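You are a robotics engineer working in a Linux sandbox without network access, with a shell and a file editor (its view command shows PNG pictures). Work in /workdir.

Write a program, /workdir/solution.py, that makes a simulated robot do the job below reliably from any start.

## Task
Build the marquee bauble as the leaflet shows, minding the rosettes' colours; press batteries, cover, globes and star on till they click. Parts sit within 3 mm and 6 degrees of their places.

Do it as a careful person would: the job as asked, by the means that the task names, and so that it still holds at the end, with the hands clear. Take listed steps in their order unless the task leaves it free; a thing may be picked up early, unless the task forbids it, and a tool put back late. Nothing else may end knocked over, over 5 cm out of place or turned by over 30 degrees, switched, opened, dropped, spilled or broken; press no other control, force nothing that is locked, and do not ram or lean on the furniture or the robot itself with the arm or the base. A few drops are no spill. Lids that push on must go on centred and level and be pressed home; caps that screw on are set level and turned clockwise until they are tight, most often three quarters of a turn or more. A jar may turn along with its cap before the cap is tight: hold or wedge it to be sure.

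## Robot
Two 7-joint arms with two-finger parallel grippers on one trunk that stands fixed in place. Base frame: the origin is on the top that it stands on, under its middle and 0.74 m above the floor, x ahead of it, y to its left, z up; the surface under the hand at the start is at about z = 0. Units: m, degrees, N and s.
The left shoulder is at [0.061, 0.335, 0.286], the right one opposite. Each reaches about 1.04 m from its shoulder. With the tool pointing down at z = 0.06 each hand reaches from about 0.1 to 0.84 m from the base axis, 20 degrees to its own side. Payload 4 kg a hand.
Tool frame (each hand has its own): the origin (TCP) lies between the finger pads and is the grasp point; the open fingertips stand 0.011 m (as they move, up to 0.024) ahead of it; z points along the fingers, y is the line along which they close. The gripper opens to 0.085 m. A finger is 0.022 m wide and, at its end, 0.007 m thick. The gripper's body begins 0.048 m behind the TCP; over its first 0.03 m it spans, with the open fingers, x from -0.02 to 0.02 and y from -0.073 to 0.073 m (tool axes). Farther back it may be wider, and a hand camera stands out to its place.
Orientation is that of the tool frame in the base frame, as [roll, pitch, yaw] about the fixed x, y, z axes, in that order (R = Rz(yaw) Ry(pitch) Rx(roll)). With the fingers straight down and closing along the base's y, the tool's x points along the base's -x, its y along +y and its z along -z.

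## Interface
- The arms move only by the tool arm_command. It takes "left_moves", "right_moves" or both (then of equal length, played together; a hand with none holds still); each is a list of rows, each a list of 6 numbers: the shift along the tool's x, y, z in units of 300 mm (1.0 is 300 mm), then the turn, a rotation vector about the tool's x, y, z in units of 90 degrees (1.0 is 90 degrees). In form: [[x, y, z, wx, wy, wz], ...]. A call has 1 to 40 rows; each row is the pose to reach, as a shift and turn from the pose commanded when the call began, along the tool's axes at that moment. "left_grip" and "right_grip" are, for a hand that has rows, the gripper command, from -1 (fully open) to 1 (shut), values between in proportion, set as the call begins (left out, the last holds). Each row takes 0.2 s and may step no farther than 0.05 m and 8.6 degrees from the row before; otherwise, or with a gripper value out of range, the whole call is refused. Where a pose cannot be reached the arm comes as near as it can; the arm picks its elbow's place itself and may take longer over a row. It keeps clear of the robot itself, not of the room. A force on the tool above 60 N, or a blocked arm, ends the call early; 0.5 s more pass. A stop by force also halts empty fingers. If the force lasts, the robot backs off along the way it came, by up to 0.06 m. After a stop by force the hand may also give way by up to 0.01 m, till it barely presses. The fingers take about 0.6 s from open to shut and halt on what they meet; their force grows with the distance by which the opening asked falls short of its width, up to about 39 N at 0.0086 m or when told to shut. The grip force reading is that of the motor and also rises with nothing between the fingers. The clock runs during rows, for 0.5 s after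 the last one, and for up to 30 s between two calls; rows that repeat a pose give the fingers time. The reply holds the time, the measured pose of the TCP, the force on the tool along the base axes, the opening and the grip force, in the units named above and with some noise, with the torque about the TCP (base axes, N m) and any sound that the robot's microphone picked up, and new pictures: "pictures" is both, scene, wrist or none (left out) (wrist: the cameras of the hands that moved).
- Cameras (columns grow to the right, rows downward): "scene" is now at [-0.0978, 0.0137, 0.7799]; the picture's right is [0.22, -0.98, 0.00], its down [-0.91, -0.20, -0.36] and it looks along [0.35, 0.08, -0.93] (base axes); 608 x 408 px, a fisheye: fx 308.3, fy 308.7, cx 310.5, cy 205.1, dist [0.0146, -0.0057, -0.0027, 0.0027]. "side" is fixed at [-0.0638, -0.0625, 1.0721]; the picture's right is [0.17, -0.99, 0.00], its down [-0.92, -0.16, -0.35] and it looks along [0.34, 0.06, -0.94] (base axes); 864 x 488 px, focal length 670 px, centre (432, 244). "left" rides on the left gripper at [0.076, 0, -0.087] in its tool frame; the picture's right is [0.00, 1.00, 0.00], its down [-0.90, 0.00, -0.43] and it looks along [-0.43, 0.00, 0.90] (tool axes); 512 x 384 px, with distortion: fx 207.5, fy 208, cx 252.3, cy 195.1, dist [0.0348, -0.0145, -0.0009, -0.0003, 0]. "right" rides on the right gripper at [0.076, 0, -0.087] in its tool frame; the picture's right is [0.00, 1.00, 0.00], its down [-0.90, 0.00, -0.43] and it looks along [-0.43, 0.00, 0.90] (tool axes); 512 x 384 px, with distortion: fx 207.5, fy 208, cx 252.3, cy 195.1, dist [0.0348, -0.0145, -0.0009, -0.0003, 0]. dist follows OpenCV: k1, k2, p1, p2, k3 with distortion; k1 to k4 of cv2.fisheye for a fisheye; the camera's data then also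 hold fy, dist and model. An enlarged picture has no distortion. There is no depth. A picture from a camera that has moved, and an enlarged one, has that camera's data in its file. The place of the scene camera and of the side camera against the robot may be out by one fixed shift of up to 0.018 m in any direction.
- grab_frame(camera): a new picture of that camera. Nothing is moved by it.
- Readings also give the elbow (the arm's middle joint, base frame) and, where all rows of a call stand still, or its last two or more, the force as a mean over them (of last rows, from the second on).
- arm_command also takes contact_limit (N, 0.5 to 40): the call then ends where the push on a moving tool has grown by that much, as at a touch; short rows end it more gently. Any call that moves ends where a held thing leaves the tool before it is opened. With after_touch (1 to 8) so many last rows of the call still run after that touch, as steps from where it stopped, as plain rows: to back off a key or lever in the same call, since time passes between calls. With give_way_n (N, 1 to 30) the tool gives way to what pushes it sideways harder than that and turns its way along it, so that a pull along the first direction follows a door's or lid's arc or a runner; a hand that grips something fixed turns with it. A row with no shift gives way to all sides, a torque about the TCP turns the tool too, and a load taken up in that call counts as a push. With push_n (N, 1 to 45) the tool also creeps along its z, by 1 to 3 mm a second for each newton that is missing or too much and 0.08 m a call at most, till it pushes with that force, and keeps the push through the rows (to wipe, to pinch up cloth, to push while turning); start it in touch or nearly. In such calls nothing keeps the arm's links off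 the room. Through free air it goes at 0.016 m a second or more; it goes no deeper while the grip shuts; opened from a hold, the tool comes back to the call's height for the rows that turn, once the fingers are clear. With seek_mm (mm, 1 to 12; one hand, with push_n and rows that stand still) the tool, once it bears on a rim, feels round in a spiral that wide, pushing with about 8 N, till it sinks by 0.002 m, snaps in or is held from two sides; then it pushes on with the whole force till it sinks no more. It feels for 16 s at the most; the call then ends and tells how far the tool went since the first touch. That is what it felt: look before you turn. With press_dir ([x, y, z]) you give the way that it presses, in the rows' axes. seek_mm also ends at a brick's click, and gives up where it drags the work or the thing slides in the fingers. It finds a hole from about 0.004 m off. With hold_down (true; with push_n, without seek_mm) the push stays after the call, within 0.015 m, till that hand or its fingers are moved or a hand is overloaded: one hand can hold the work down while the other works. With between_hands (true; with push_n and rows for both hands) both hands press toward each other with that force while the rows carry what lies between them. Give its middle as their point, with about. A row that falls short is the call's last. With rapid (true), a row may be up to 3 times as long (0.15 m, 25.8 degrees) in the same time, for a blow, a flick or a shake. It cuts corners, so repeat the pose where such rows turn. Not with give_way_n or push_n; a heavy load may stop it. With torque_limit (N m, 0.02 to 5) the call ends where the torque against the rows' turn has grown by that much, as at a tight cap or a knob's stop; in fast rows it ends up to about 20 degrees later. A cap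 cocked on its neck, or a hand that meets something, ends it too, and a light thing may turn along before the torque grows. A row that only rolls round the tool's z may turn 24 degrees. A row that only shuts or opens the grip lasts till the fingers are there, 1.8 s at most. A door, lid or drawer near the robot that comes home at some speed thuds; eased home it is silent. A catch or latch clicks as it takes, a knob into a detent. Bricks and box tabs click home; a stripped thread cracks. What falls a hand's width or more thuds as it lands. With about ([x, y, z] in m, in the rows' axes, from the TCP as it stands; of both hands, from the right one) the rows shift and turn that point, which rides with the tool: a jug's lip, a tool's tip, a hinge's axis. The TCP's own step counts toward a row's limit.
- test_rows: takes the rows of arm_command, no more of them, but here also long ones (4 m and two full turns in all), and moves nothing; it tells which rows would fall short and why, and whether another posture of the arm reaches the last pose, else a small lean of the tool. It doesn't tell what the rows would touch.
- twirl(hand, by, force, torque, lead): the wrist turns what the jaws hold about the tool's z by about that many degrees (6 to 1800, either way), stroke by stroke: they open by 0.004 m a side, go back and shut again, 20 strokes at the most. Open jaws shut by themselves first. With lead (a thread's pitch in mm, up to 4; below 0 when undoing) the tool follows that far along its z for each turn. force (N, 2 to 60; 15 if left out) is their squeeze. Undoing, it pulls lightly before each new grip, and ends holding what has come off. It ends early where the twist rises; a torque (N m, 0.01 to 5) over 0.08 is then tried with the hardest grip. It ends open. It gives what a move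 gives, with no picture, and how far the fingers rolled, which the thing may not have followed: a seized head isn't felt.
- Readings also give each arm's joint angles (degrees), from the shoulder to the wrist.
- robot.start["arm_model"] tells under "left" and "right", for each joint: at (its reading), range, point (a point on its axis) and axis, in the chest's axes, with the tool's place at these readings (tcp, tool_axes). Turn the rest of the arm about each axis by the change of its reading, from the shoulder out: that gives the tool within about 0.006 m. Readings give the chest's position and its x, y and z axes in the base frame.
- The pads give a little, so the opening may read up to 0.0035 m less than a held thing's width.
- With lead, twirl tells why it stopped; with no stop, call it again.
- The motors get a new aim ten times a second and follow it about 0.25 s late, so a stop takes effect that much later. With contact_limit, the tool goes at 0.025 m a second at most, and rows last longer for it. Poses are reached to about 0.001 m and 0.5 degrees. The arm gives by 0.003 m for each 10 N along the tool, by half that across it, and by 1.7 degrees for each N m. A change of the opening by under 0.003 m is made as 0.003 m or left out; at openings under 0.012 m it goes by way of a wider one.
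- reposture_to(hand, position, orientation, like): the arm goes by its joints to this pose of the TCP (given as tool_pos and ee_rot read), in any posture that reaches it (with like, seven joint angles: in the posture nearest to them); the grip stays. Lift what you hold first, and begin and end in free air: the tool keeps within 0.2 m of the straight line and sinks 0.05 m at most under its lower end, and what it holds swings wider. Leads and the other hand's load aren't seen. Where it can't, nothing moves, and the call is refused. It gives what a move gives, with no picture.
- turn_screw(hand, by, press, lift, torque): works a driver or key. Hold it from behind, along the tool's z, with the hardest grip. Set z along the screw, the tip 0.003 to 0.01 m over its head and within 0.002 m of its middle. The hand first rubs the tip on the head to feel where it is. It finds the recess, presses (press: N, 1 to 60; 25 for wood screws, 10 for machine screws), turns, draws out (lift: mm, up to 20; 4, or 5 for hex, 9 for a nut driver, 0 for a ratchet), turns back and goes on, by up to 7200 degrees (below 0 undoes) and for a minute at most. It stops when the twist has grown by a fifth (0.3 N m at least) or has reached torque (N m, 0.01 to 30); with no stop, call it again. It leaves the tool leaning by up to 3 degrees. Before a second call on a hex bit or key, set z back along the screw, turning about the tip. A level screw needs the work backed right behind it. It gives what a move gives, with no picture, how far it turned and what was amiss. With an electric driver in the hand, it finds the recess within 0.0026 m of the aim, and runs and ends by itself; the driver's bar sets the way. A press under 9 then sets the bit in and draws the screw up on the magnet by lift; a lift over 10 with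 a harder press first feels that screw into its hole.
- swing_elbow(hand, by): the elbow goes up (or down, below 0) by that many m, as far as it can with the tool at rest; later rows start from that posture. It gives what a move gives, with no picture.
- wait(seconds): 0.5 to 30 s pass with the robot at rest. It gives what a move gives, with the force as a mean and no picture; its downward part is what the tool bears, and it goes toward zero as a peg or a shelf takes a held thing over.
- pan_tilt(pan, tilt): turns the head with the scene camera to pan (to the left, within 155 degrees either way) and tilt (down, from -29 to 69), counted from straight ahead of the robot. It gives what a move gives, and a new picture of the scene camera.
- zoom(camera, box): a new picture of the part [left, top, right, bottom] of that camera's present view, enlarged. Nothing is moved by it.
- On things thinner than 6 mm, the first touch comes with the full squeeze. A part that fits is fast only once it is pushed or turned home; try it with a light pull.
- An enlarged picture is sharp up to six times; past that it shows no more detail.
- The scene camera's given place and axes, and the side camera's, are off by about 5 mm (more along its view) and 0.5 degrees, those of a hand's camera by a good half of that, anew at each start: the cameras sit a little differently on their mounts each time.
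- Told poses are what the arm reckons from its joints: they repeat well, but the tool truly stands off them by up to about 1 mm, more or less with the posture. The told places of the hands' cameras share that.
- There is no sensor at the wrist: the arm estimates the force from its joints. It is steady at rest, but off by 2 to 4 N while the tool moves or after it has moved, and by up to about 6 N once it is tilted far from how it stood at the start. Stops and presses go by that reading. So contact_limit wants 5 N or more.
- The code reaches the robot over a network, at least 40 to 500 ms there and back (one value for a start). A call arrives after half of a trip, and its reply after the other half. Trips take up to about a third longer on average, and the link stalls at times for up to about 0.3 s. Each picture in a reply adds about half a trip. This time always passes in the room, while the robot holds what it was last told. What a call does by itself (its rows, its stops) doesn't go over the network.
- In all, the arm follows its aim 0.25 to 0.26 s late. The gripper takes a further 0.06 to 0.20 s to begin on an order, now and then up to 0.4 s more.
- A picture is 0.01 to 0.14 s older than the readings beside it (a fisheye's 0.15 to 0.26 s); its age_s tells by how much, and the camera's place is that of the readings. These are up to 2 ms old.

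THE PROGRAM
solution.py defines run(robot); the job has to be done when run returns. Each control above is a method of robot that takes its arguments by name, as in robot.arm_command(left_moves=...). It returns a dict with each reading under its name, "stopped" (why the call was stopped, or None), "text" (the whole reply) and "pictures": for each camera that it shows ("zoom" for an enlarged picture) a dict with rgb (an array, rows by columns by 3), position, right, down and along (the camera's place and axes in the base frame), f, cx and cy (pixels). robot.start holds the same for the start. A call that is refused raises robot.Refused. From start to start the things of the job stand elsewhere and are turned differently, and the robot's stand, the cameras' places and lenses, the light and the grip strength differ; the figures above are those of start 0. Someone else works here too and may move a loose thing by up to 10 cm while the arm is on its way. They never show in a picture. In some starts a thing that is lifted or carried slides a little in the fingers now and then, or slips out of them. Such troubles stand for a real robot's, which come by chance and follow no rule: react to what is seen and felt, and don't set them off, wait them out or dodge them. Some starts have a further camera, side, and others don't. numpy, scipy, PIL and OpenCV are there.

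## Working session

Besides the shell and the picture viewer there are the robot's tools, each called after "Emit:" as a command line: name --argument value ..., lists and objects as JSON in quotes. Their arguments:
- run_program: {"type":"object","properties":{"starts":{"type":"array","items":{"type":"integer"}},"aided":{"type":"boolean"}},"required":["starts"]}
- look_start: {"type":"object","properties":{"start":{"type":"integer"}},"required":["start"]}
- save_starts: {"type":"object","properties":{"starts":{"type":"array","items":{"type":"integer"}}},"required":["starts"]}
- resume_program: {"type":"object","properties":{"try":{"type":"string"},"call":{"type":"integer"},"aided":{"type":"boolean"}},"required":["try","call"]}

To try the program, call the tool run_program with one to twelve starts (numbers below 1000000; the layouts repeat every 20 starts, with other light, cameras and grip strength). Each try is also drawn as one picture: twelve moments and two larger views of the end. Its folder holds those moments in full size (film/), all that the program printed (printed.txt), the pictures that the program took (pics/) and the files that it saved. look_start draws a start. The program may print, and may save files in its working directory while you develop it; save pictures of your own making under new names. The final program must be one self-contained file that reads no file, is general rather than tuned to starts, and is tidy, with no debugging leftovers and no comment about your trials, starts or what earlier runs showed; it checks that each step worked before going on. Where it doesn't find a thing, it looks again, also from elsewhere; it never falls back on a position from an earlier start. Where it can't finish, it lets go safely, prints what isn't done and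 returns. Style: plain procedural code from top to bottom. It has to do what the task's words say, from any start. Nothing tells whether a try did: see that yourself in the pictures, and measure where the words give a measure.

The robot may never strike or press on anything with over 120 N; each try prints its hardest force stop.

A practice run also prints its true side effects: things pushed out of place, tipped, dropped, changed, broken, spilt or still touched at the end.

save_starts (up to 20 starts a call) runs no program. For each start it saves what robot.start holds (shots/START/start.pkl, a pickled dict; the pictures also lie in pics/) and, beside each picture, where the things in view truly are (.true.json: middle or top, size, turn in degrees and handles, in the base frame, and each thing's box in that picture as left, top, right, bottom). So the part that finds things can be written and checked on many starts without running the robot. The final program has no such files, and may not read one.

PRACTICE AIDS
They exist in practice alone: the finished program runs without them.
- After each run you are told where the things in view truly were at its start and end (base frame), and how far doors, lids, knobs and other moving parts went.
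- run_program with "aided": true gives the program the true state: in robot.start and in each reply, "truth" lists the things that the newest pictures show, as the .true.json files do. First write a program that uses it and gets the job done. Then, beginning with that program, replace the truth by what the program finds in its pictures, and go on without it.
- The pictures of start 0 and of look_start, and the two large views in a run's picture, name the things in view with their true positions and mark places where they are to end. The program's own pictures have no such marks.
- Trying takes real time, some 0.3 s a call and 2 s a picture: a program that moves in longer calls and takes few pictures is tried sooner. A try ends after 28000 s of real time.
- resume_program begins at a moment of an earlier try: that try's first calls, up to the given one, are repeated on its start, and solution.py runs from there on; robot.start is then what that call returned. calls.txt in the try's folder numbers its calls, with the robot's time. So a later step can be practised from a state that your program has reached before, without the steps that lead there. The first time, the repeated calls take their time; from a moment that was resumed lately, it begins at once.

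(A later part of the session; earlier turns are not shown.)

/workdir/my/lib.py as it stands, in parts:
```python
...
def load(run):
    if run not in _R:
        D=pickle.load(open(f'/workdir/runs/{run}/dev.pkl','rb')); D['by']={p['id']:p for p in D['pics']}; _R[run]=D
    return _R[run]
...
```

```bash
cd /workdir; cat my/src/j_work.py
```

```text
# ---------------------------------------------------------------- taking things

def first_view(robot, hand, ready, width):
    """A pose beside the one from which the hand closes in, for a look from another side."""
    around = obstacles()
    for shift in ((-0.05, 0, -0.03), (0, 0.05, -0.03), (0, -0.05, -0.03), (0.04, 0, -0.04)):
        pose = raised(ready @ frame(shift))
        clear = within_reach(hand, pose) and clearance(pose, width, around) > 5
        if clear and can_follow(robot, hand, route(hand, pose)):
            return pose
    return raised(ready)


def close_in(robot, name, pose, known, sure=False):
    """Brings a hand in line with the thing, looking as it goes unless the pose is sure.
    Gives the grasp, the thing's pose and the last picture, or None."""
    earlier, checked = [], False
    for _ in range(9):
        plan = plan_grasp(robot, name, pose) or plan_grasp(robot, name, shifted(pose, UP * 2 * MM))
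        if plan is None:
            return None
        hand, grasp, spread, _ = plan
        ready = grasp @ frame([0, 0, -STAND_OFF])
        distance, angle = off_by(hand, ready)
        if checked and distance < 0.02 and angle < 17:
            return plan, pose, earlier[0]
        there = distance < 0.09 and angle < 30
        there = there or travel(robot, hand, raised(ready) if known else first_view(robot, hand, ready, spread), spread)
        if not there or (known and not move(robot, hand, ready, spread)):
            shunned.append((hand, grasp))
            continue
        if known:
            picture = zoom_on(robot, hand, pose[:3, 3], size_of(name) + 0.012)
            if sure or (name == "cover" and pose[2, 3] > 0.03):     # it doesn't show against its box
                return plan, pose, picture
            seen, _ = refit(earlier + [picture], name, pose)
            if agreement(picture, SHAPES[name], seen) > GOOD_FIT and plausible(name, seen):
                earlier, pose, checked = [picture], seen, True
                continue
        found = inspect(robot, hand, name, pose, 0.04) or inspect(robot, hand, name, pose, 0.13)
        if found is None:
            return None
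        pose, earlier, known, checked = found[0], [found[1]], True, False
    return None


def holding():
    hand, squeeze = held["hand"], GRIPS[held["name"]][2]
    return latest[hand + "_grasp_force"] > 4 and -min(squeeze - 0.5, 4.5) < opening(hand) / MM - held["width"] < 3


def note_bump(hand, grasp):
    """Remembers that something is in the way of one of the fingertips on their way to the grasp."""
    for corners in finger_blocks(opening(hand))[::3]:
        tip = np.concatenate([apply(pose, corners) for pose in (measured(hand), grasp)])
        tip[:, 2] = apply(measured(hand), corners)[:, 2].min()
        bumps.append(tip)


def pick_up(robot, name, pose, known, thorough):
    """Takes the thing that lies at or near this pose and lifts it; False if that did not work."""
    bumps.clear()
    shunned.clear()
    for attempt in range(5):
        found = close_in(robot, name, pose, known)
        if found is None and thorough and (pose := study(robot, name, pose)) is not None:
            found = close_in(robot, name, pose, known=True, sure=True)
        if found is None:
            return False
        (hand, grasp, spread, width), pose, picture = found
        along, known = grasp[:3, 2], True
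        move(robot, hand, shifted(grasp, -0.032 * along), spread)
        home_in(robot, hand, shifted(grasp, -0.02 * along), along)
        if feel(robot, hand, grasp) > 2.5:
            note_bump(hand, grasp)
        else:
            tool = measured(hand)
            set_grip(robot, hand, (width - GRIPS[name][2]) * MM)
            centred = shifted(np.linalg.inv(tool) @ pose, [0, -(np.linalg.inv(tool) @ grasp)[1, 3], 0])
            held.update(name=name, hand=hand, width=width, pose=centred, origin=tool,
                        upturned=shows_back(picture, name, pose))
            if holding():
                move(robot, hand, shifted(aim[hand], UP * 0.02), step=0.01)
                rise(robot, hand)
            if holding():
                bumps.clear()
                return True
            held.clear()
            set_grip(robot, hand, spread)
            if attempt and GRIPS[name][4] is ROUND and name != "globe":
                shunned.append((hand, grasp))
        back_off(robot, hand, (grasp - measured(hand))[:3, 3] - STAND_OFF * along)
    return False


def fetch(robot, name):
    """Picks up a thing of this kind, wherever it lies; False if none can be found and taken."""
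    for hand in filter(contorted, HANDS):
        park(robot, hand)
    for search in (None, survey, sweep, survey):
        if search:
            search(robot, [name])
        for _ in range(6):
            if loose.get(name) and (search or loose[name][0][0] > SURE_SCORE):
                score, pose = loose[name].pop(0)
                thorough = name != "globe" and (score > 0.98 or (search is sweep and name in ROSETTES))
                if pick_up(robot, name, pose, score > 1, thorough):
                    return True
    return False


# ---------------------------------------------------------------- putting things down

def let_go(robot, room):
    """Opens the fingers by this many millimetres and gives the pose of what they held."""
    pose = measured(held["hand"]) @ held["pose"]
    set_grip(robot, held["hand"], (held["width"] + room) * MM)
    held.clear()
    return pose


def lose(robot):
    """Notes that the thing has slipped out, somewhere under where the hand was then."""
    name, pose = held["name"], held.get("lost at", measured(held["hand"])) @ held["pose"]
    let_go(robot, 14.0)
    note(name, 0.99, resting(name, lying_at(name, pose[:3, 3]), heading(pose[:3, 0])))


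def put_down(robot, tool):
    """Sets the thing in hand down with the tool at this pose, and notes it as the next one to take."""
    name, hand = held["name"], held["hand"]
    if holding() and travel(robot, hand, raised(tool)) and holding() and move(robot, hand, shifted(tool, UP * 0.014)):
        feel(robot, hand, shifted(tool, -UP * 0.0005))
    if holding():
        note(name, 2.0, let_go(robot, 16.0))
        move(robot, hand, aim[hand] @ frame([0, 0, -0.03]), step=0.015)
    else:
        lose(robot)


def touching_down(axes):
    """The tool's pose with these axes that has the thing in hand on the ground at the origin, or else the fingers."""
    thing = np.concatenate([apply(held["pose"], corners) for _, corners in SHAPES[held["name"]]])
    lowest = min((thing @ axes[2]).min(), (hand_points((held["width"] + 16) * MM) @ axes[2]).min() - 2.5 * MM)
    return frame(np.append(-(axes @ held["pose"][:3, 3])[:2], -lowest), axes)


def set_aside(robot):
    """Sets the thing in hand on a free spot, as upright as the hand can have it, to be taken anew from above.
    A globe that can't be stood up with this grip is laid so that the hand can come at its crown."""
    hand, inside, options = held["hand"], held["pose"], []
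    yaw, lean = yaw_and_lean(tool_for(np.eye(4)))
    share = min(1.0, (STANDING_LEAN + 3) / max(np.linalg.norm(lean), 1.0))
    laid = held["name"] == "globe" and (share < 1 or inside[0, 2] <= 0)
    down = touching_down(tool_axes(yaw, lean * (0 if laid else share)))
    for (spot, room), yaw in itertools.product(site["spots"], range(0, 360, 15)):
        cost = 30 * np.linalg.norm(spot - site["tray"][:3, 3]) + max(0.0, held["width"] / 2 + 10.5 - room)
        tool = hardest = frame(spot) @ spun(yaw) @ down
        if laid:
            crown = heading((tool @ inside)[:3, 2])
            hardest = frame(spot + UP * 0.0135, tool_axes(crown, 26 * level(crown)[:2])) @ frame([0, 0, -0.017])
            cost += effort(hand, tool)
        if within_reach(hand, tool):
            options.append((cost, hand, hardest, (held["width"] + 16) * MM, tool))
    best = choose(robot, options, least=8.0) or choose(robot, options)
    put_down(robot, best[4] if best else held["origin"])


def turn_over(robot):
    """Passes an upturned thing to the other hand, which so has it from its front and sets it down that way."""
    name, giver, width, origin = held["name"], held["hand"], held["width"], held["origin"]
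    taker, side = other_hand(giver), SIDE[giver]
    park(robot, taker)
    offer = frame(MEETING_POINT, tool_axes(-side * 90, (0, side * 90)))
    if travel(robot, giver, offer) and holding():
        pose = measured(giver) @ held["pose"] @ frame([0, 0, 2 * GRIPS[name][0][2] * MM], turn([180, 0, 0]))
        crosswise = [way for way in ways_to_hold(name, pose)
                     if way[1][:, 2] @ pose[:3, 2] < -0.999 and abs(way[1][:, 1] @ offer[:3, 1]) < 0.4]
        _, axes, point, _ = max(crosswise, key=lambda way: way[1][0, 0])
        grasp = gripping(axes, point, width, 7)
        if (travel(robot, taker, grasp @ frame([0, 0, -STAND_OFF]), (width + 16) * MM)
                and home_in(robot, taker, grasp @ frame([0, 0, -0.02]), axes[:, 2]) and feel(robot, taker, grasp) < 4):
            set_grip(robot, taker, (width - GRIPS[name][2]) * MM)
            let_go(robot, 12.0)
            held.update(name=name, hand=taker, width=width, pose=np.linalg.inv(measured(taker)) @ pose, origin=origin)
        idle = other_hand(held["hand"])
        back_off(robot, idle, -STAND_OFF * aim[idle][:3, 2])
    set_aside(robot)


def held_awkwardly():
    """Whether the grip is no good for building the thing in."""
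    name, inside = held["name"], held["pose"]
    if name == "battery":
        return held["width"] == BATTERY_LENGTH
    return lies_flat(name, held["origin"] @ inside) or 180 - tilt_of(inside) > GRIPS[name][5] + 6


# ---------------------------------------------------------------- building things in

def marks_of(name, seat):
    """What shows where the seat is: shapes in the tray's frame, each with a point to look at and a margin."""
    box = (SHAPES["tray"], (BOX_AHEAD, 0), 0.07)
    if name == "star":
        return [box, ([("wood", cylinder(8.75, 21, 39))], (0, 0), 0.03)]
    if name in ("battery", "cover"):
        return [box]
    return [] if name == "insert" else [([("gold", disc(2.2, 34, seat[:2, 3] / MM))], seat[:2, 3] / MM, 0.025)]


def sight_seat(robot, seat):
    """Brings the tray's pose up to date by a look at the seat, past the thing in hand; False if it isn't there."""
    name, hand = held["name"], held["hand"]
    for shape, place, margin in marks_of(name, seat):
        point, tool = apply(site["tray"], np.append(place, 33) * MM), tool_for(site["tray"] @ seat)
        aside = level(yaw_and_lean(tool)[0]) * (0.065 if name == "cover" else 0.045)
        if not travel(robot, hand, raised(shifted(tool, point - (site["tray"] @ seat)[:3, 3] - aside))):
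            return False
        picture = zoom_on(robot, hand, point, margin)
        picture["blinds"] += [apply(measured(hand) @ held["pose"], corners) for _, corners in SHAPES[name]]
        shifts, turning = ((0, -5, 5, -10, 10), 3) if shape is SHAPES["tray"] else ((0, -5, 5), 0.01)
        fits = []
        for shift in sorted(itertools.product(shifts, shifts, [0]), key=np.linalg.norm):
            fits.append(fit([picture], shape, shifted(site["tray"], np.array(shift) * MM),
                            (4, 4, 0.01, 0.01, 0.01, turning), spans=(3.5, 2.5, 1.5, 0.8)))
            if fits[-1][1] > 0.75:
                break
        tray, quality = best_of(fits)
        if quality < 0.55:
            return False
        site["tray"] = tray
    return True


def sight_held(robot):
    """Measures how the thing sits in the fingers; gives the picture, or None if it doesn't show."""
    name, hand = held["name"], held["hand"]
    tool = measured(hand)
    pose = tool @ held["pose"]
    picture = zoom_on(robot, hand, pose[:3, 3], size_of(name) + 0.012)
    shape, give = (SHAPES[name][:1] + [(None, SHAPES[name][1][1])], 0.01) if name == "globe" else (SHAPES[name], 1)
    best = fit([picture], shape, pose, (1, 0.5, 1.5, 0.5 * give, give, 2 * give), tool[:3, :3])
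    for down, tip in itertools.product((0, 4, 8), (0, -12, 12, -30, 30)):
        if best[1] < GOOD_FIT:
            start = nudged(pose, np.array([0, 0, down, 0, tip * give, 0]), tool[:3, :3])
            slack = (4, 0.5, 4, give, 10 * give, 6 * give)
            other = fit([picture], shape, start, slack, tool[:3, :3], spans=(6, 4, 2.5, 1.5, 0.8))
            best = other if other[1] > best[1] + 0.04 else best
    if best[1] < 0.5:
        return None
    held["pose"] = np.linalg.inv(tool) @ best[0]
    return picture


def read_direction(picture):
    """Turns the held thing's frame, so that it tells where a battery's nub is or how the insert's plaid runs."""
    tool, inside = measured(held["hand"]), held["pose"]
    if held["name"] == "battery":
        inside = inside @ spun(0 if inside[0, 0] > 0 else 180)
        blue = tinted(picture, TINTS["blue"][0])
        nub, body = (np.median(sample(blue, project(picture, eye(picture), apply(tool @ inside, points))))
                     for points in (block((24.5, 25.2), (-1, 0, 1), -1, 1), cylinder(5, 23.9, 24.2)[:, [2, 0, 1]]))
        held["pose"] = inside @ spun(0 if nub < 0.55 * body else 180)
    else:
        xs, ys = np.meshgrid(np.arange(14, 42, 0.5), np.arange(-30, 30, 0.5), indexing="ij")
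        ahead = spun(heading(inside[0, :3]))
        points = apply(tool @ inside @ ahead, np.stack([xs, ys, 0 * xs], axis=-1) * MM)
        rise_x, rise_y = np.gradient(sample(tinted(picture, TINTS["light"][0]), project(picture, eye(picture), points)))
        stripes = heading(ahead[:3, 0]) + np.angle(((rise_x + 1j * rise_y) ** 4).sum(), deg=True) / 4
        held["pose"] = inside @ spun(min((0, 60, 120), key=lambda angle: abs(wrap(stripes - angle - 45, 90))))


def tool_for(goal):
    """The tool's pose that has the thing in hand at the goal."""
    inside = rolled_upright(held["pose"], -UP) if held["name"] == "battery" else held["pose"]
    return goal @ np.linalg.inv(inside)


def choose_seat(robot, seat):
    """Of the ways round in which the thing in hand fits the seat, the best for the hand; or None."""
    name, hand = held["name"], held["hand"]
    if name in ("battery", "insert"):
        picture = sight_held(robot)
        if picture is None:
            return None
        read_direction(picture)
    seats = [seat @ spun(yaw) for yaw in range(0, 360, SEATS[name][3])]
    options = [(0, hand, tool_for(site["tray"] @ one), (held["width"] + 6) * MM, one) for one in seats]
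    best = choose(robot, options, least=-100)
    return best and best[4]


def lower_into(robot, seat, offset):
    """Lowers the thing in hand into the seat: True once it rests there, False if it is in the way, None if unseen."""
    name, hand, before = held["name"], held["hand"], len(clicks)
    _, lead, top, _ = SEATS[name]
    if not sight_seat(robot, seat) and not (holding() and find_tray(robot) and sight_seat(robot, seat)):
        return None
    goal = shifted(site["tray"] @ seat, offset)
    # The cover's edge shows only where the box, which has the same colour, is not behind it.
    above = shifted(tool_for(goal), UP * (lead + 16) * MM) @ frame([0.025 if name == "cover" else 0, 0, 0])
    if not (travel(robot, hand, raised(above)) and holding()):
        return None
    move(robot, hand, above, step=0.02)
    if not holding() or sight_held(robot) is None:
        return None
    home_in(robot, hand, shifted(tool_for(goal), UP * (lead + 4) * MM), -UP)
    feel(robot, hand, shifted(tool_for(goal), -UP * (1 if top is None else 6) * MM), 6.0)
    for coaxing in ({"push_n": 8}, {"push_n": 8, "seek_mm": 2}, None):
        if len(clicks) > before or (measured(hand) - tool_for(goal))[2, 3] < (0.4 * lead + 1) * MM:
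            return True
        if coaxing and name in ("globe", "star") and holding():
            play(robot, hand, [aim[hand]] * 5, **coaxing)
    back_off(robot, hand, UP * 0.03)
    return False


def press(robot, hand, top):
    """Presses on a point with both fingertips, harder and harder unless they slide off; True once it has clicked."""
    before = len(clicks)
    touching = frame(top + UP * fingertip(0), tool_axes(yaw_and_lean(aim[hand])[0]))
    move(robot, hand, shifted(touching, UP * 0.018))
    set_grip(robot, hand, 6 * MM)
    home_in(robot, hand, shifted(touching, UP * 0.006), -UP)
    met = feel(robot, hand, shifted(touching, -UP * 0.01), 6.0) > 3
    for force in (12, 20, 28, 36, 45, 45):
        drift = (measured(hand) - touching)[:3, 3] * [1, 1, 0]
        if met and len(clicks) == before and np.linalg.norm(drift) < 5 * MM:
            play(robot, hand, [shifted(aim[hand], -drift)] * 6, push_n=force)
    back_off(robot, hand, UP * 0.04)
    return len(clicks) > before


def seen_in(robot, hand, name, seat):
    """The thing's pose, if a look shows it lying in its seat; else None."""
    goal = site["tray"] @ seat
    move(robot, hand, raised(shifted(aim[hand], -0.03 * aim[hand][:3, 0])), 0.06)
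    pose, quality = refit([zoom_on(robot, hand, goal[:3, 3], size_of(name) + 0.012)], name, goal)
    aside, above = np.linalg.norm((pose - goal)[:2, 3]) / MM, abs((pose - goal)[2, 3]) / MM
    askew = tilt_of(pose) > (20 if name == "star" else 8)
    return pose if quality > 0.55 and above < 4 and aside < 8 and not askew else None


def drive_home(robot, hand, name, seat, pose):
    """Sees that the thing which was let go over its seat lies in it, and presses it if it is one that clicks."""
    top = SEATS[name][2]
    if name in ("battery", "cover") and press(robot, hand, pose[:3, 3] + UP * top * MM):
        return True
    for _ in range(0 if name == "cover" else 2):
        pose = seen_in(robot, hand, name, seat)
        if pose is None:
            return False
        if top is None or press(robot, hand, pose[:3, 3] + UP * top * MM):
            return True
    return False


def set_in(robot, seat):
    """Puts the thing in hand into its seat; True if it is heard or seen to be home."""
    name, hand, before = held["name"], held["hand"], len(clicks)
    seat, resting_there = choose_seat(robot, seat) if holding() else None, None
    for offset in [np.zeros(3)] + [0.9 * MM * level(angle) for angle in range(0, 360, 90)]:
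        resting_there = None if seat is None else lower_into(robot, seat, offset)
        if resting_there is not False or not holding():
            break
    if resting_there is None or (holding() and not resting_there):
        put_down(robot, held["origin"])
        return False
    pose = let_go(robot, 5.0)
    back_off(robot, hand, -0.022 * aim[hand][:3, 2])
    home = (len(clicks) > before and SEATS[name][2] is not None) or drive_home(robot, hand, name, seat, pose)
    if home:
        placed.append((name, seat))
    else:
        note(name, 2.0 if name == "cover" else 0.99, pose)
    return home


def build_in(robot, name, seat):
    """Fetches a thing of this kind and puts it into the seat; False if that can't be done."""
    for _ in range(12 if name == "globe" else 8):
        if name == "insert":    # once in hand, it hides the posts
            hand = "right" if loose[name] and loose[name][0][1][1, 3] < site["tray"][1, 3] else "left"
            if sight_posts(robot, hand) is None and find_tray(robot):
                sight_posts(robot, hand)
        if not fetch(robot, name):
            return False
        if held_awkwardly():
            set_aside(robot)
        elif held["upturned"]:
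            turn_over(robot)
        elif set_in(robot, seat):
            return True
    return False


def leaflet_stages():
    """The leaflet's steps in their order: in each, the parts with their seats in the tray's frame."""
    stages = [[("battery", (BOX_AHEAD + slot, 0), -90) for slot in (12.7, -12.7)], [("cover", (BOX_AHEAD, 0), 0)],
              [("insert", (0, 0), 0)], [(name, post, 0) for name, post in zip(ROSETTES * 2, POSTS)],
              [("globe", post, 0) for post in POSTS], [("star", (0, 0), 0)]]
    return [[(name, frame(np.append(place, SEATS[name][0]) * MM) @ spun(yaw)) for name, place, yaw in stage]
            for stage in stages]


def build(robot, stages):
    """Works through the stages, taking off the list what is done, till all is done or a step fails."""
    while stages:
        survey(robot, dict.fromkeys(name for stage in stages for name, _ in stage))
        while stages[0]:
            if not build_in(robot, *stages[0][0]):
                return
            stages[0].pop(0)
        stages.pop(0)


def run(robot):
    latest.update(robot.start)
    plains.update(robot.start["pictures"])
    for hand in HANDS:
        aim[hand] = measured(hand)
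    stages = leaflet_stages()
    try:
        if get_bearings(robot):
            build(robot, stages)
    except robot.Refused as refusal:
        print(f"The robot refused a move: {refusal}")
    with contextlib.suppress(robot.Refused):
        if held:
            put_down(robot, held["origin"])
        for hand in HANDS:
            park(robot, hand)
    left = [name for stage in stages for name, _ in stage]
    print("Not done: " + ", ".join(left) if left else "The bauble is built.")
```

```bash
cd /workdir; ls runs/024_start113 runs/024_start113/film; ls runs/024_start113/pics | tail -30; sed -n 140,150p runs/024_start113/calls.txt | cut -c1-220; cat my/dev.py; cat my/x_drop.py; python3 - <<'E'
import pickle,glob
p=sorted(glob.glob('shots/*/start.pkl'))[0]
s=pickle.load(open(p,'rb'))
for k,v in s['arm_model'].items():
    print(k, v)
E
```

```text
runs/024_start113:
calls.txt
dev.pkl
film
film.png
log.txt
pics
printed.txt
solution.py

runs/024_start113/film:
00_0s.png
01_13s.png
02_36s.png
03_66s.png
04_83s.png
05_102s.png
06_122s.png
07_147s.png
08_180s.png
09_230s.png
10_276s.png
11_323s.png
184_zoom.json
184_zoom.png
185_zoom.json
185_zoom.png
190_zoom.json
190_zoom.png
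191_zoom.json
191_zoom.png
195_zoom.json
195_zoom.png
196_zoom.json
196_zoom.png
201_zoom.json
201_zoom.png
202_zoom.json
202_zoom.png
206_zoom.json
206_zoom.png
207_zoom.json
207_zoom.png
208_zoom.json
208_zoom.png
212_zoom.json
212_zoom.png
213_zoom.json
213_zoom.png
218_zoom.json
218_zoom.png
219_zoom.json
219_zoom.png
140 230.2 s arm_command
141 230.6 s test_rows
142 232.8 s arm_command
143 233.2 s zoom
144 234.0 s test_rows
145 236.2 s arm_command
146 236.6 s zoom
147 237.6 s test_rows
148 238.0 s test_rows
149 240.1 s arm_command
150 240.4 s zoom


# ======== development logging (not part of the final program)
import pickle as _pk, time as _tm, traceback as _tb
_log=open('log.txt','w'); _P=[]; _J=[]; _F=[]; _depth=[0]; _n=[0]
np.set_printoptions(precision=1,suppress=True,linewidth=200)
def L(*a): print(f"[{_n[0]} t{latest.get('time_s',0):.0f}]"+' '*_depth[0],*a,file=_log,flush=True)
def _ps(p):
    y,l=(heading(p[:3,0]),lean_of(p[:3,2])) if p[2,2]>-0.25 else yaw_and_lean(p)
    return f"{p[:3,3]/MM}y{y:.1f}l{l}"
def _s(x):
    if isinstance(x,np.ndarray): return _ps(x) if x.shape==(4,4) else str(x/MM)
    if isinstance(x,dict): return f"pic{x.get('id')}"
    if isinstance(x,(tuple,list)): return '('+','.join(_s(v) for v in x[:5])+')'
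    if isinstance(x,float): return f'{x:.3g}'
    return str(x)
def _wrap(name,show=True,enter=False,after=None):
    f=globals()[name]
    def g(*a,**k):
        args=' '.join(_s(v) for v in a if not isinstance(v,_Robot)) if show else ''
        if enter: L(name,args); _depth[0]+=1
        t=_tm.process_time(); r=f(*a,**k); t=_tm.process_time()-t
        if enter: _depth[0]-=1
        if not (enter and r is None and name not in('close_in',)): L(name,'' if enter else args,'->',_s(r),after(*a) if after else '',f'cpu{t:.0f}' if t>2 and not enter else '')
        return r
    globals()[name]=g
class _Robot:
    def __init__(s,r): s.r=r; s.truth=None; s.start=r.start; s.Refused=r.Refused
    def __getattr__(s,k):
        def g(**a):
            _n[0]+=1
            try: r=getattr(s.r,k)(**a)
            except s.Refused as e: L('REFUSED',k,str(e)[:200]); raise
            h='left' if 'left_moves' in a else 'right'
            if k=='test_rows' and 'fall short' in r['text']: L('  ~test_rows:',re.sub(r'would fall short: row[ ,0-9]*','',r['text'])[:90].replace('\n',' '))
            if k=='reposture_to': L('  ~reposture')
            heard=re.search(r'heard:.*',r.get('text',''))
            if k=='arm_command' and (heard or 'push_n' in a or (r['stopped'] and 'contact_limit' not in a)):
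                L('  ~',{x:a[x] for x in a if x in('push_n','seek_mm')},np.array(r[h+'_tool_pos'])/MM,'F',np.array(r[h+'_ft_force']),heard and heard.group(0)[:40],(r['stopped'] or '')[:70],r['text'][:330].replace('\n',' ') if 'seek_mm' in a else '')
            if 'left_joint angles' in r: _J.append((_n[0],k,a,{x:r[x] for x in r if x not in('pictures','truth','text')}))
            if 'truth' in r and k=='zoom': s.truth=r['truth']
            return r
        return g
_z=zoom_on
def zoom_on(robot,*a):
    p=_z(robot,*a); p['id']=_n[0]; q={k:v for k,v in p.items() if k!='rgb'}; q['jpg']=cv2.imencode('.webp',p['rgb'],[cv2.IMWRITE_WEBP_QUALITY,97])[1]; q['lens']=dict(lens); q['truth']=getattr(robot,'truth',None); _P.append(q); return p
_f=fit
def fit(pics,shape,start,slack,*a,**k):
    r=_f(pics,shape,start,slack,*a,**k)
    if pics[-1]['camera'] in HANDS: _F.append(([p['id'] for p in pics],next((n for n in SHAPES if SHAPES[n] is shape),None) or shape,start,slack,r[0],r[1]))
    return r
def _st(robot,hand,*a): return f"at {_ps(measured(hand))} F{np.array(latest[hand+'_ft_force'])} o{opening(hand)/MM:.1f} q7 {latest[hand+'_joint angles'][6]:.0f}"
for _k in ('build_in','pick_up','set_aside','turn_over','study','put_down','lose','set_in','press','survey','sweep'): _wrap(_k,show=_k not in('survey',),enter=True)
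_wrap('calibrate',after=lambda r,h:f"{_ps(site['tray'])} {lens.get(h)} q{_F[-1][-1]:.2f}")
_wrap('plan_grasp',show=False); _wrap('inspect',show=False); _wrap('refit',show=False,after=lambda p,*a:_s(p)); _wrap('sight_seat',show=False,after=lambda *a:f'{_ps(site["tray"])} q{max(f[-1] for f in _F[-25:] if f[0]==_F[-1][0]):.2f} pic{_F[-1][0]}')
_wrap('sight_held',after=lambda r:f"q{max(f[-1] for f in _F[-16:] if f[0]==_F[-1][0]):.2f} n{sum(f[0]==_F[-1][0] for f in _F[-16:])} in {held['pose'][:3,3]/MM} now {_ps(measured(held['hand'])@held['pose'])}")
_wrap('feel',show=False,after=lambda r,h,g,*a:f"{h[0]} err{(measured(h)-g)[:2,3]/MM} "+_st(r,h)); _wrap('seen_in',show=False,after=lambda r,h,n,s:'goal '+_ps(site['tray']@s)); _wrap('read_direction',show=False,after=lambda *a:_ps(measured(held['hand'])@held['pose']))
_wrap('sight_posts',show=False,after=lambda *a:_ps(site['tray'])+f' q{_F[-1][-1]:.2f}'); _wrap('leaflet_pose',show=False); _wrap('find_tray',show=False,after=lambda *a:_ps(site['tray']))
_wrap('set_grip',show=False,after=lambda r,h,w:f"ask {w/MM:.1f} o{opening(h)/MM:.1f} f{latest[h+'_grasp_force']}")
_tr=travel
def travel(robot,hand,goal,*a):
    r=_tr(robot,hand,goal,*a)
    if not r: L('TRAVEL FAILED',hand,_ps(goal),_st(robot,hand))
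    return r
_run=run
def run(robot):
    try: _run(_Robot(robot))
    except Exception: L(_tb.format_exc()); print(_tb.format_exc()[-600:])
    print(f"t={latest['time_s']:.0f} calls={_n[0]} pics={len(_P)} cpu={_tm.process_time():.0f}")
    _pk.dump(dict(pics=_P,fits=_F,calls=_J,model=robot.start.get('arm_model'),site=site,placed=placed),open('dev.pkl','wb'))
_wrap('shows_back',show=False,after=lambda p,*a:_s(p)); _wrap('find_askew',show=False,after=lambda p,*a:_s(p))

# ======== development only: lets things fall on purpose, to practise the recovery
_rng=[None]; _dropped={}; _sw=swing
_CH={'battery':.5,'cover':.6,'insert':.6,'rosette':.35,'globe':.2,'star':.7}; _MAX={'rosette':2,'globe':2}
def swing(robot,hand,goal,width=None):
    if _rng[0] is None: _rng[0]=np.random.default_rng(int(abs(robot.start['left_tool_pos'][0])*1e5)+int(plains['scene']['rgb'].sum())%9973)
    if held and held['hand']==hand and holding():
        kind=held['name'].split()[-1]; rise(robot,hand); way=route(hand,goal)
        near=np.linalg.norm((goal-site['tray'])[:2,3])<.2
        if near and len(way)>1 and np.linalg.norm((goal-aim[hand])[:3,3])>0.08 and _dropped.get(kind,0)<_MAX.get(kind,1) and _rng[0].random()<_CH[kind]:
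            _dropped[kind]=_dropped.get(kind,0)+1; k=int(_rng[0].integers(len(way)//2,len(way)+1))
            follow(robot,hand,way[:k],rapid=True); held['lost at']=measured(hand); L('TESTDROP',held['name'],_ps(measured(hand)))
            follow(robot,hand,(way[k:k+1] or way[-1:]),(held['width']+25)*MM,rapid=True); set_grip(robot,hand,(held['width']-GRIPS[held['name']][2])*MM)
    return _sw(robot,hand,goal,width)
_bi=build_in
def build_in(robot,name,seat):
    if not _bi(robot,name,seat): L('GAVE UP',name); print('gave up',name)
    return True
left {'at': [6.73, 24.17, -32.06, 90.94, 13.45, 68.79, 138.61], 'range': [[-175.0, 175.0], [-126.0, 126.0], [-175.0, 175.0], [2.0, 145.0], [-175.0, 175.0], [-117.0, 117.0], [-175.0, 175.0]], 'point': [[0.06, 0.33, -0.1283], [0.0606, 0.3353, 0.0], [0.1469, 0.3316, 0.192], [0.2287, 0.3165, 0.3853], [0.3707, 0.1829, 0.3113], [0.4446, 0.1174, 0.273], [0.4445, 0.1172, 0.1055]], 'axis': [[0.0, 0.0, -1.0], [0.1172, 0.9931, 0.0], [0.4065, -0.048, 0.9124], [0.5803, 0.7848, -0.2173], [0.6989, -0.617, -0.3618], [0.6617, 0.7498, -0.0005], [-0.0003, -0.0004, -1.0]], 'slides': [False, False, False, False, False, False, False], 'tcp': [0.4444, 0.1171, -0.0365], 'tool_axes': [[-1.0, 0.0006, 0.0003], [0.0006, 1.0, -0.0004], [-0.0003, -0.0004, -1.0]]}
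right {'at': [-37.6, 37.15, -80.64, 88.7, 36.7, 85.35, 135.84], 'range': [[-175.0, 175.0], [-126.0, 126.0], [-175.0, 175.0], [2.0, 145.0], [-175.0, 175.0], [-117.0, 117.0], [-175.0, 175.0]], 'point': [[0.06, -0.33, -0.1283], [0.0567, -0.3343, 0.0], [0.1535, -0.4168, 0.1677], [0.2508, -0.4905, 0.3392], [0.3966, -0.3419, 0.3263], [0.4722, -0.2683, 0.3178], [0.4722, -0.268, 0.1504]], 'axis': [[0.0, 0.0, 1.0], [0.6102, 0.7922, 0.0], [-0.4784, 0.3685, -0.7971], [-0.5238, 0.6088, 0.5958], [-0.7154, -0.6941, 0.0802], [-0.6963, 0.7178, 0.0001], [-0.0006, -0.0006, 1.0]], 'slides': [False, False, False, False, False, False, False], 'tcp': [0.4723, -0.268, 0.0083], 'tool_axes': [[-1.0, 0.0006, -0.0006], [0.0006, 1.0, 0.0006], [0.0006, 0.0006, -1.0]]}
```

```bash
cd /workdir; cat my/src/d_camera.py my/src/e_parts.py
```

```text
# ---------------------------------------------------------------- pictures

def camera_axes(picture):
    left, _, right = np.linalg.svd(np.column_stack([picture["right"], picture["down"], picture["along"]]))
    return left @ right


def plain_pixels(picture, camera_pose, points):
    """Where points lie in a camera's plain picture, well enough to aim a zoom."""
    x, y, z = apply(np.linalg.inv(camera_pose), points).T
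    radius = np.maximum(np.hypot(x, y), 1e-9)
    angle = np.arctan2(radius, z)
    bent = angle if picture.get("model") == "fisheye" else np.tan(np.minimum(angle, 1.2))
    return picture["f"] * np.column_stack([x, y]) * (bent / radius)[:, None] + [picture["cx"], picture["cy"]]


def zoom_on(robot, camera, points, margin):
    """An enlarged picture that shows these points with a margin around them."""
    plain = plains[camera]
    if camera in HANDS:
        camera_pose = measured(camera) @ frame(CAMERA_IN_TOOL, CAMERA_AXES_IN_TOOL)
    else:
        camera_pose = frame(plain["position"], camera_axes(plain))
    points = np.atleast_2d(points)
    pixels = plain_pixels(plain, camera_pose, points)
    size = np.array(plain["rgb"].shape[1::-1], float)
    half = np.ptp(pixels, axis=0) / 2 + plain["f"] * margin / np.linalg.norm(points.mean(0) - camera_pose[:3, 3])
    shape = size if camera in HANDS else np.full(2, size[0])
    half = np.minimum(shape * max(np.max(half / shape), 1 / 12), size / 2)
    middle = np.clip((pixels.min(0) + pixels.max(0)) / 2, half, size - half)
    box = [int(round(value)) for value in np.concatenate([middle - half, middle + half])]
    picture = heed(robot.zoom(camera=camera, box=box))["pictures"]["zoom"]
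    if camera not in HANDS:
        return dict(picture, camera=camera, tool=np.eye(4), blinds=[])
    fingers = [apply(measured(camera), corners) for corners in finger_blocks(opening(camera))]
    return dict(picture, camera=camera, tool=measured(camera), blinds=fingers)


def turn_head(robot, pan, tilt):
    plains["scene"] = heed(robot.pan_tilt(pan=pan, tilt=tilt))["pictures"]["scene"]


def looking_at(point, distance, yaw, lean=(0.0, 0.0)):
    """The tool's pose that has the point in the middle of its camera's picture."""
    axes = tool_axes(yaw, lean)
    return frame(point - axes @ (CAMERA_IN_TOOL + distance * CAMERA_AXES_IN_TOOL[:, 2]), axes)


# ---------------------------------------------------------------- shapes

def prism(corners, bottom, top):
    """The corners of an upright prism, from millimetres."""
    return np.array([[x, y, z] for x, y in corners for z in (bottom, top)]) * MM


def cylinder(radius, bottom, top, middle=(0.0, 0.0)):
    angles = np.linspace(0, 2 * np.pi, 32 + int(radius), endpoint=False)
    return prism(radius * np.column_stack([np.cos(angles), np.sin(angles)]) + middle, bottom, top)


def block(xs, ys, bottom, top):
    return prism([(x, y) for x in xs for y in ys], bottom, top)


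def ball(radius):
    heights = np.linspace(-1, 1, 1500)
    angles = np.arange(len(heights)) * np.pi * (3 - np.sqrt(5))
    rings = np.sqrt(1 - heights ** 2)
    return radius * MM * np.column_stack([rings * np.cos(angles), rings * np.sin(angles), heights])


def disc(radius, height, middle=(0.0, 0.0)):
    return cylinder(radius, height - 0.05, height, middle)


def star_point(angle, tip, notch):
    corners = [tip * level(angle), notch * level(angle + 36), np.zeros(3), notch * level(angle - 36)]
    return prism([corner[:2] for corner in corners], -0.7, 0)


# What sets a piece off from its surroundings: weights of its shares of red, green and blue, and of its brightness.
# Where a tint has two sets of weights, either may show the edge.
TINTS = {"red": [(1, -1, 0, 0)], "green": [(-1, 1, 0, 0)], "blue": [(-1, 0, 1, 0)], "gold": [(0, 1.5, -1.5, 0)],
         "wood": [(0.7, 0.7, -1.4, 0)], "light": [(0, 0, 0, 0.4)], "dark": [(0, 0, 0, -0.4)],
         "glitter": [(0, 1.2, -1.2, 0), (0, 0, 0, 0.5)], "white": [(0, 0, 0, 1.2), (0, 0, 0, -1.2)]}

# The tray's frame: on the table under its middle, x towards the battery box. Sizes are in millimetres.
POST_ANGLES = (30, -30, -90, -150, 150, 90)
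POSTS = [60 * level(angle)[:2] for angle in POST_ANGLES]
BOX_AHEAD = 126.8
BOX_SIDES = ((BOX_AHEAD - 34.4, BOX_AHEAD + 34.4), (-31.6, 31.6))

# Each thing as convex pieces in its own frame. Later pieces hide earlier ones; those without a tint only hide.
SHAPES = {
    "tray": [("gold", block(*BOX_SIDES, 6.3, 33)), ("red", cylinder(96.1, 6, 29.1)),
             ("gold", block(*BOX_SIDES, 31, 33))],
    "posts": [piece for post in POSTS for piece in
              (("light", disc(10.4, 18, post)), (None, cylinder(6.6, 18, 33, post)), ("gold", disc(2.2, 34, post)))],
    "battery": [("blue", cylinder(7.15, -24.2, 24.2)[:, [2, 0, 1]])],
    "cover": [("gold", block((-34, 34), (-28.4, 28.4), -2.5, 0)), ("gold", block((-19, 19), (-7, 7), 0, 10))],
    "insert": [("light", disc(91, 0))] + [("dark", disc(6.85, 0, post)) for post in POSTS]
              + [("wood", cylinder(8.75, 0, 17))],
    "red rosette": [("red", cylinder(20, -2, 2))],
    "green rosette": [("green", cylinder(19.85, -2, 2))],
    "gold rosette": [("gold", cylinder(20, -2, 2))],
    "globe": [("white", ball(13.5)), ("white", cylinder(9.05, -19.5, -9))],
    "star": [(None, cylinder(12.2, -14, -6))]
            + [("glitter", star_point(angle, 24.9, 13.6)) for angle in range(0, 360, 72)],
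}
SOCKET = [("light", disc(12.2, 8)), ("dark", disc(9.3, 8))]     # its rim, as it shows on an upturned star
ROSETTES = ("gold rosette", "green rosette", "red rosette")

# How a thing lies about: its usual height, its tilt, and the turn after which it looks the same (0: any turn).
RESTS = {"tray": (0, 0, 360), "battery": (13.2, 0, 180), "cover": (14, 0, 180), "insert": (13, 0, 60),
         "red rosette": (15.5, 0, 0), "green rosette": (15.5, 0, 0), "gold rosette": (15.5, 0, 0),
         "globe": (19.5, 82, 360), "star": (20, 0, 72)}

# How far a thing may be tilted where it has come to rest against something.
PROPPED = {"battery": (), "cover": (25, 50), "insert": (12,), "star": (30, 55), "globe": ()}
PROPPED |= {name: (35, 60, 85) for name in ROSETTES}

# How far off a rough pose may be: along x, y and z in millimetres, and about them in degrees.
SLACK = {name: (9, 9, 4, 3, 3, 20) for name in RESTS}
SLACK |= {"tray": (9, 9, 0.01, 0.01, 0.01, 9), "insert": (9, 9, 9, 9, 9, 20), "globe": (9, 9, 4, 6, 6, 20)}
LENS_SLACK = (3, 3, 4, 0.4, 0.4, 0.4)

# Shares of red, green and blue in a thing's colour, and the half axes of an oval on it that shows the colour.
COLOURS = {"battery": (0.2, 0.36, 0.44), "cover": (0.46, 0.37, 0.17), "star": (0.46, 0.36, 0.18),
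           "red rosette": (0.58, 0.21, 0.21), "green rosette": (0.26, 0.44, 0.3), "gold rosette": (0.48, 0.36, 0.16),
           "globe": (0.35, 0.335, 0.315), "insert": (0.35, 0.335, 0.315)}
INSIDE = {"battery": (21, 5, 0), "cover": (18, 15, 0), "star": (9, 9, 0), "red rosette": (14, 14, 0),
          "green rosette": (14, 14, 0), "gold rosette": (14, 14, 0), "insert": (35, 35, 0)}

# What stands around the tray, in its frame: the mat, the leaflet that leans back from its foot, and the wall.
MAT = block((-119, 179), (-401, 401), 0, 6)
LEAFLET_AHEAD, LEAFLET_HALF, LEAFLET_TOP, LEAFLET_SLOPE = 198, 215, 260, 0.577
LEAFLET_LINES = (-201, -67, 67, 201)
WALL_AHEAD = 390


def finger_blocks(width):
    """The fingers' rough shape in the tool frame."""
    inner, tip = width / 2 / MM, fingertip(width) / MM
    return [block((-half, half), (side * inner, side * (inner + thick)), tip - back, tip - front)
            for side in (-1, 1) for half, thick, front, back in ((11, 7, 0, 10), (11, 13, 10, 42), (19, 30, 42, 72))]


def hand_blocks(width):
    """The rough shape of the fingers, the gripper's body, the wrist and the camera."""
    half = 40 + 0.4 * width / MM
    return finger_blocks(width) + [block((-22, 22), (-half, half), -80, -46), block((-46, 46), (-46, 46), -320, -80),
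                                   block((50, 110), (-28, 28), -128, -72)]


def tray_solids():
    """The tray's floor, posts and rim and the box's walls, as convex pieces."""
    (near, far), (right, left) = BOX_SIDES
    rim = [prism([radius * level(angle + side)[:2] for radius in (93, 96.5) for side in (0, 15)], 6, 29)
           for angle in range(0, 360, 15)]
    walls = [block(xs, (right, left), 6, 33) for xs in ((near, near + 3.5), (far - 3.5, far))]
    walls += [block((near, far), ys, 6, 33) for ys in ((right, right + 3.5), (left - 3.5, left))]
    posts = [cylinder(radius, 9, top, post) for post in POSTS for radius, top in ((10.4, 18), (6.3, 34))]
    return [cylinder(96, 6, 9), cylinder(12, 9, 18), block(*BOX_SIDES, 6, 20)] + rim + walls + posts


GLOBE_LENGTH, BATTERY_LENGTH = 33.0, 49.5

# How each thing is held: the point between the pads, the width there, how much less the jaws are asked for,
# how far the fingertips may reach past the point, the sides for the camera, and how far the tool may lean.
ROUND = range(0, 360, 15)
GRIPS = {"battery": ((0, 0, 0), 14.3, 9, (3.5,), (0, 180), 15),
         "cover": ((0, 0, 6), 14.1, 9, (3.5,), (0, 180), 10),
         "insert": ((0, 0, 11), 17.6, 9, (7,), ROUND, 15),
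         "globe": ((0, 0, 0), 27, 4, (6.5, 4.5), ROUND, 30),
         "star": ((3.2, 0, -2.75), 43.4, 5, (5.5, 4, 2.5), (90, 270), 35)}
GRIPS |= {name: ((0, 0, 0), 40, 3, (3.2, 1.2), ROUND, 15) for name in ROSETTES}

# How each thing goes in: its height when it rests in its seat, how far above that it begins to mate,
# how high over its origin it is pressed (None: it only lies there), and the turn after which it fits as well.
SEATS = {"battery": (29.5, 5, 7.2, 360), "cover": (35.5, 4, 10, 180), "insert": (21, 16, None, 180),
         "globe": (47, 6, 13.5, 15), "star": (46, 6, 0, 72)}
SEATS |= {name: (23, 13, None, 15) for name in ROSETTES}
```

View /workdir/runs/024_start113/film/11_323s.png

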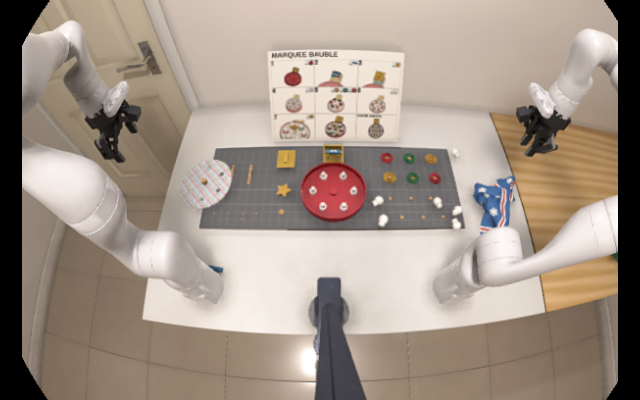

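```bash
cd /workdir; sed -n 1,60p runs/024_start113/log.txt | cut -c1-200; ls shots | head -30; python3 - <<'E'
import json,glob
p=sorted(glob.glob('/workdir/shots/*/pics/*scene.true.json'))
print(len(p)); d=json.load(open(p[0])); print([ (x.get('name'),x.get('middle') or x.get('top')) for x in (d if isinstance(d,list) else d.get('things',[]))][:40])
E
```

```text
[6 t7] find_tray  -> True [358.  -21.3  -0. ]y0.0l[ 0. -0.] 
[8 t14] sight_posts  -> pic8 [353.2 -11.9  -0. ]y-0.3l[-0. -0.] q0.47 
[14 t24] calibrate left -> True [352.4 -14.4  -0. ]y0.1l[-0.  0.] [ 2.4 -0.5 -4.6  0.   0.   0. ] q0.98 
[17 t32] sight_posts  -> pic17 [351.3 -16.7  -0. ]y0.0l[-0.  0.] q0.66 
[23 t42] calibrate right -> True [351.8 -14.3  -0. ]y0.1l[-0.  0.] [ 0.6  0.8  3.2 -0.1  0.1 -0. ] q0.98 
[23 t42] survey 
[27 t47]  leaflet_pose  -> [351.9 -26.3  -0. ]y0.1l[-0.  0.]  
[27 t47] build_in battery [139.5   0.   29.5]y-90.0l[0. 0.]
[27 t47]  pick_up battery [273.  230.6  13.2]y89.7l[0.  0.1] False False
[28 t47]   plan_grasp  -> (left,[273.  228.9  33.6]y-90.3l[-0.  -4.9],0.0283,14.3)  
[31 t64]   refit  -> ([273.2 231.3  12.5]y90.0l[ 0.1 -0.1],0.93) (pic31) 
[31 t64]   inspect  -> ([273.2 231.3  12.5]y90.0l[ 0.1 -0.1],pic31)  
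[32 t64]   plan_grasp  -> (left,[273.2 229.5  32.9]y-90.0l[-0.  -5.1],0.0283,14.3)  
[34 t66]   refit  -> ([273.  230.9  12.9]y89.9l[ 0.3 -0.2],0.961) (pic31,pic34) 
[35 t66]   plan_grasp  -> (left,[273.  229.   33.3]y-90.1l[-0.  -5.2],0.0283,14.3)  
[39 t73]   feel  -> -0.104 l err[ 0.6 -0.6] at [273.6 228.4  33.2]y-90.1l[ 0.4 -5.2] F[ 1.3 -1.3  0.3] o28.1 q7 74 
[40 t75]   set_grip  -> None ask 5.3 o14.5 f32.0 
[40 t75]   shows_back  -> False pic34 
[42 t78]  pick_up  -> True  
[42 t78]  set_in [139.5   0.   29.5]y-90.0l[0. 0.]
[43 t78]   sight_held  -> pic43 q1.00 n1 in [-1.3  0.3 20.6] now [273.2 231.6 104.7]y90.3l[ 0.2 -0.2] 
[43 t78]   read_direction  -> None [273.2 231.6 104.7]y-89.7l[ 0.2 -0.2] 
[46 t81]   sight_seat  -> True [352. -14.  -0.]y-0.3l[0. 0.] q0.76 pic[46] 
[49 t84]   sight_held  -> pic49 q1.00 n1 in [-0.7 -0.1 20.8] now [491.6 -15.3  50.2]y-90.0l[-0.2 -0.2] 
[52 t89]   feel  -> 6.42 l err[ 0.3 -0.6] at [491.7 -17.8  50.6]y-90.5l[-0.1 -4.2] F[-0.4 -0.8  0.2] o14.5 q7 61 
[53 t91]   set_grip  -> None ask 19.3 o19.1 f0.5 
[54 t92]   press left [491.9 -15.5  37.1]
[56 t95]    set_grip  -> None ask 6.0 o6.4 f0.0 
[59 t100]    feel  -> 6.7 l err[0.2 0. ] at [492.1 -15.5  57.8]y-90.5l[ 0.2 -0. ] F[ 1.3  0.1 -1.2] o6.4 q7 65 
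[60 t100]      ~ {'push_n': 12} [493.4 -16.9  53. ] F [ 1.2 -0.3 10.4] heard: snap  
[62 t104]   press  -> True  
[62 t104]  set_in  -> True  
[62 t104] build_in  -> True  
[62 t104] build_in battery [114.1   0.   29.5]y-90.0l[0. 0.]
[62 t104]  pick_up battery [273.2 320.6  13.2]y89.5l[-0.   0.2] False False
[63 t104]   plan_grasp  -> (left,[275.  318.9  33.6]y-90.8l[ 4.9 -4.8],0.0283,14.3)  
[67 t110]   refit  -> ([273.2 321.5  12.3]y90.1l[-0.  -0.1],1) (pic67) 
[67 t110]   inspect  -> ([273.2 321.5  12.3]y90.1l[-0.  -0.1],pic67)  
[68 t110]   plan_grasp  -> (left,[275.  319.7  32.7]y-90.2l[ 5.  -5.1],0.0283,14.3)  
[70 t112]   refit  -> ([273.3 321.   12.8]y89.9l[-0.1 -0.4],0.946) (pic67,pic70) 
[71 t112]   plan_grasp  -> (left,[275.1 319.1  33.2]y-90.3l[ 5.  -5.4],0.0283,14.3)  
[75 t119]   feel  -> 0.373 l err[0.  0.5] at [275.1 319.6  33.6]y-90.3l[ 4.9 -5.5] F[ 2.6 -1.3 -0.7] o28.1 q7 96 
[76 t121]   set_grip  -> None ask 5.3 o14.5 f32.2 
[76 t121]   shows_back  -> False pic70 
[78 t122]     ~ {} [275.6 319.8 124.1] F [ 1.3 -1.1 -0.8] None stopped in row 3 (left hand): the held thing left the tool; the comman 
[80 t127]   set_grip  -> None ask 28.3 o28.3 f0.1 
[82 t128]   plan_grasp  -> (left,[275.1 319.1  33.2]y-90.3l[ 5.  -5.4],0.0283,14.3)  
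[84 t130]   refit  -> ([272.5 320.1  13.8]y90.1l[-0.1 -0.5],0.234) (pic84) 
[85 t130]   inspect  -> None  
[86 t130]   refit  -> ([118.  313.7  12.2]y40.9l[ 21.9 -55.9],0.754) (pic86) 
[86 t130]   inspect  -> ([118.  313.7  12.2]y40.9l[ 21.9 -55.9],pic86)  
[86 t130]   plan_grasp  -> None  
[86 t130]   plan_grasp  -> None  
[86 t130]  pick_up  -> False  
[86 t130]  pick_up battery [ 259.3 -573.3    7.2]y157.1l[-0.  0.] False False
[88 t136]   plan_grasp  -> (right,[ 259.3 -573.3   27.7]y-22.9l[-0.  0.],0.0283,14.3)  
[91 t140]   refit  -> ([ 245.4 -497.7    8.3]y89.5l[23.6 25.6],0.456) (pic91) 
[91 t140]   refit  -> ([ 290.9 -568.4    7.3]y164.2l[ 0. -0.],0.382) (pic91) 
[91 t140]   refit  -> ([ 244.4 -560.3   54.4]y151.4l[ 40.9 -44. ],0.627) (pic91) 
[91 t140]   refit  -> ([ 262.  -569.3    7.3]y140.3l[ 14.3 -31.8],0.237) (pic91) 
0
1
10
11
12
13
14
15
16
17
18
19
2
3
4
5
6
7
8
9
20
[('plaid insert', None), ('paper rosette', None), ('paper rosette', None), ('paper rosette', None), ('paper rosette', None), ('paper rosette', None), ('paper rosette', None), ('light globe', None), ('light globe', None), ('light globe', None), ('light globe', None), ('light globe', None), ('light globe', None), ('glitter star', None), ('battery', None), ('battery', None)]
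```

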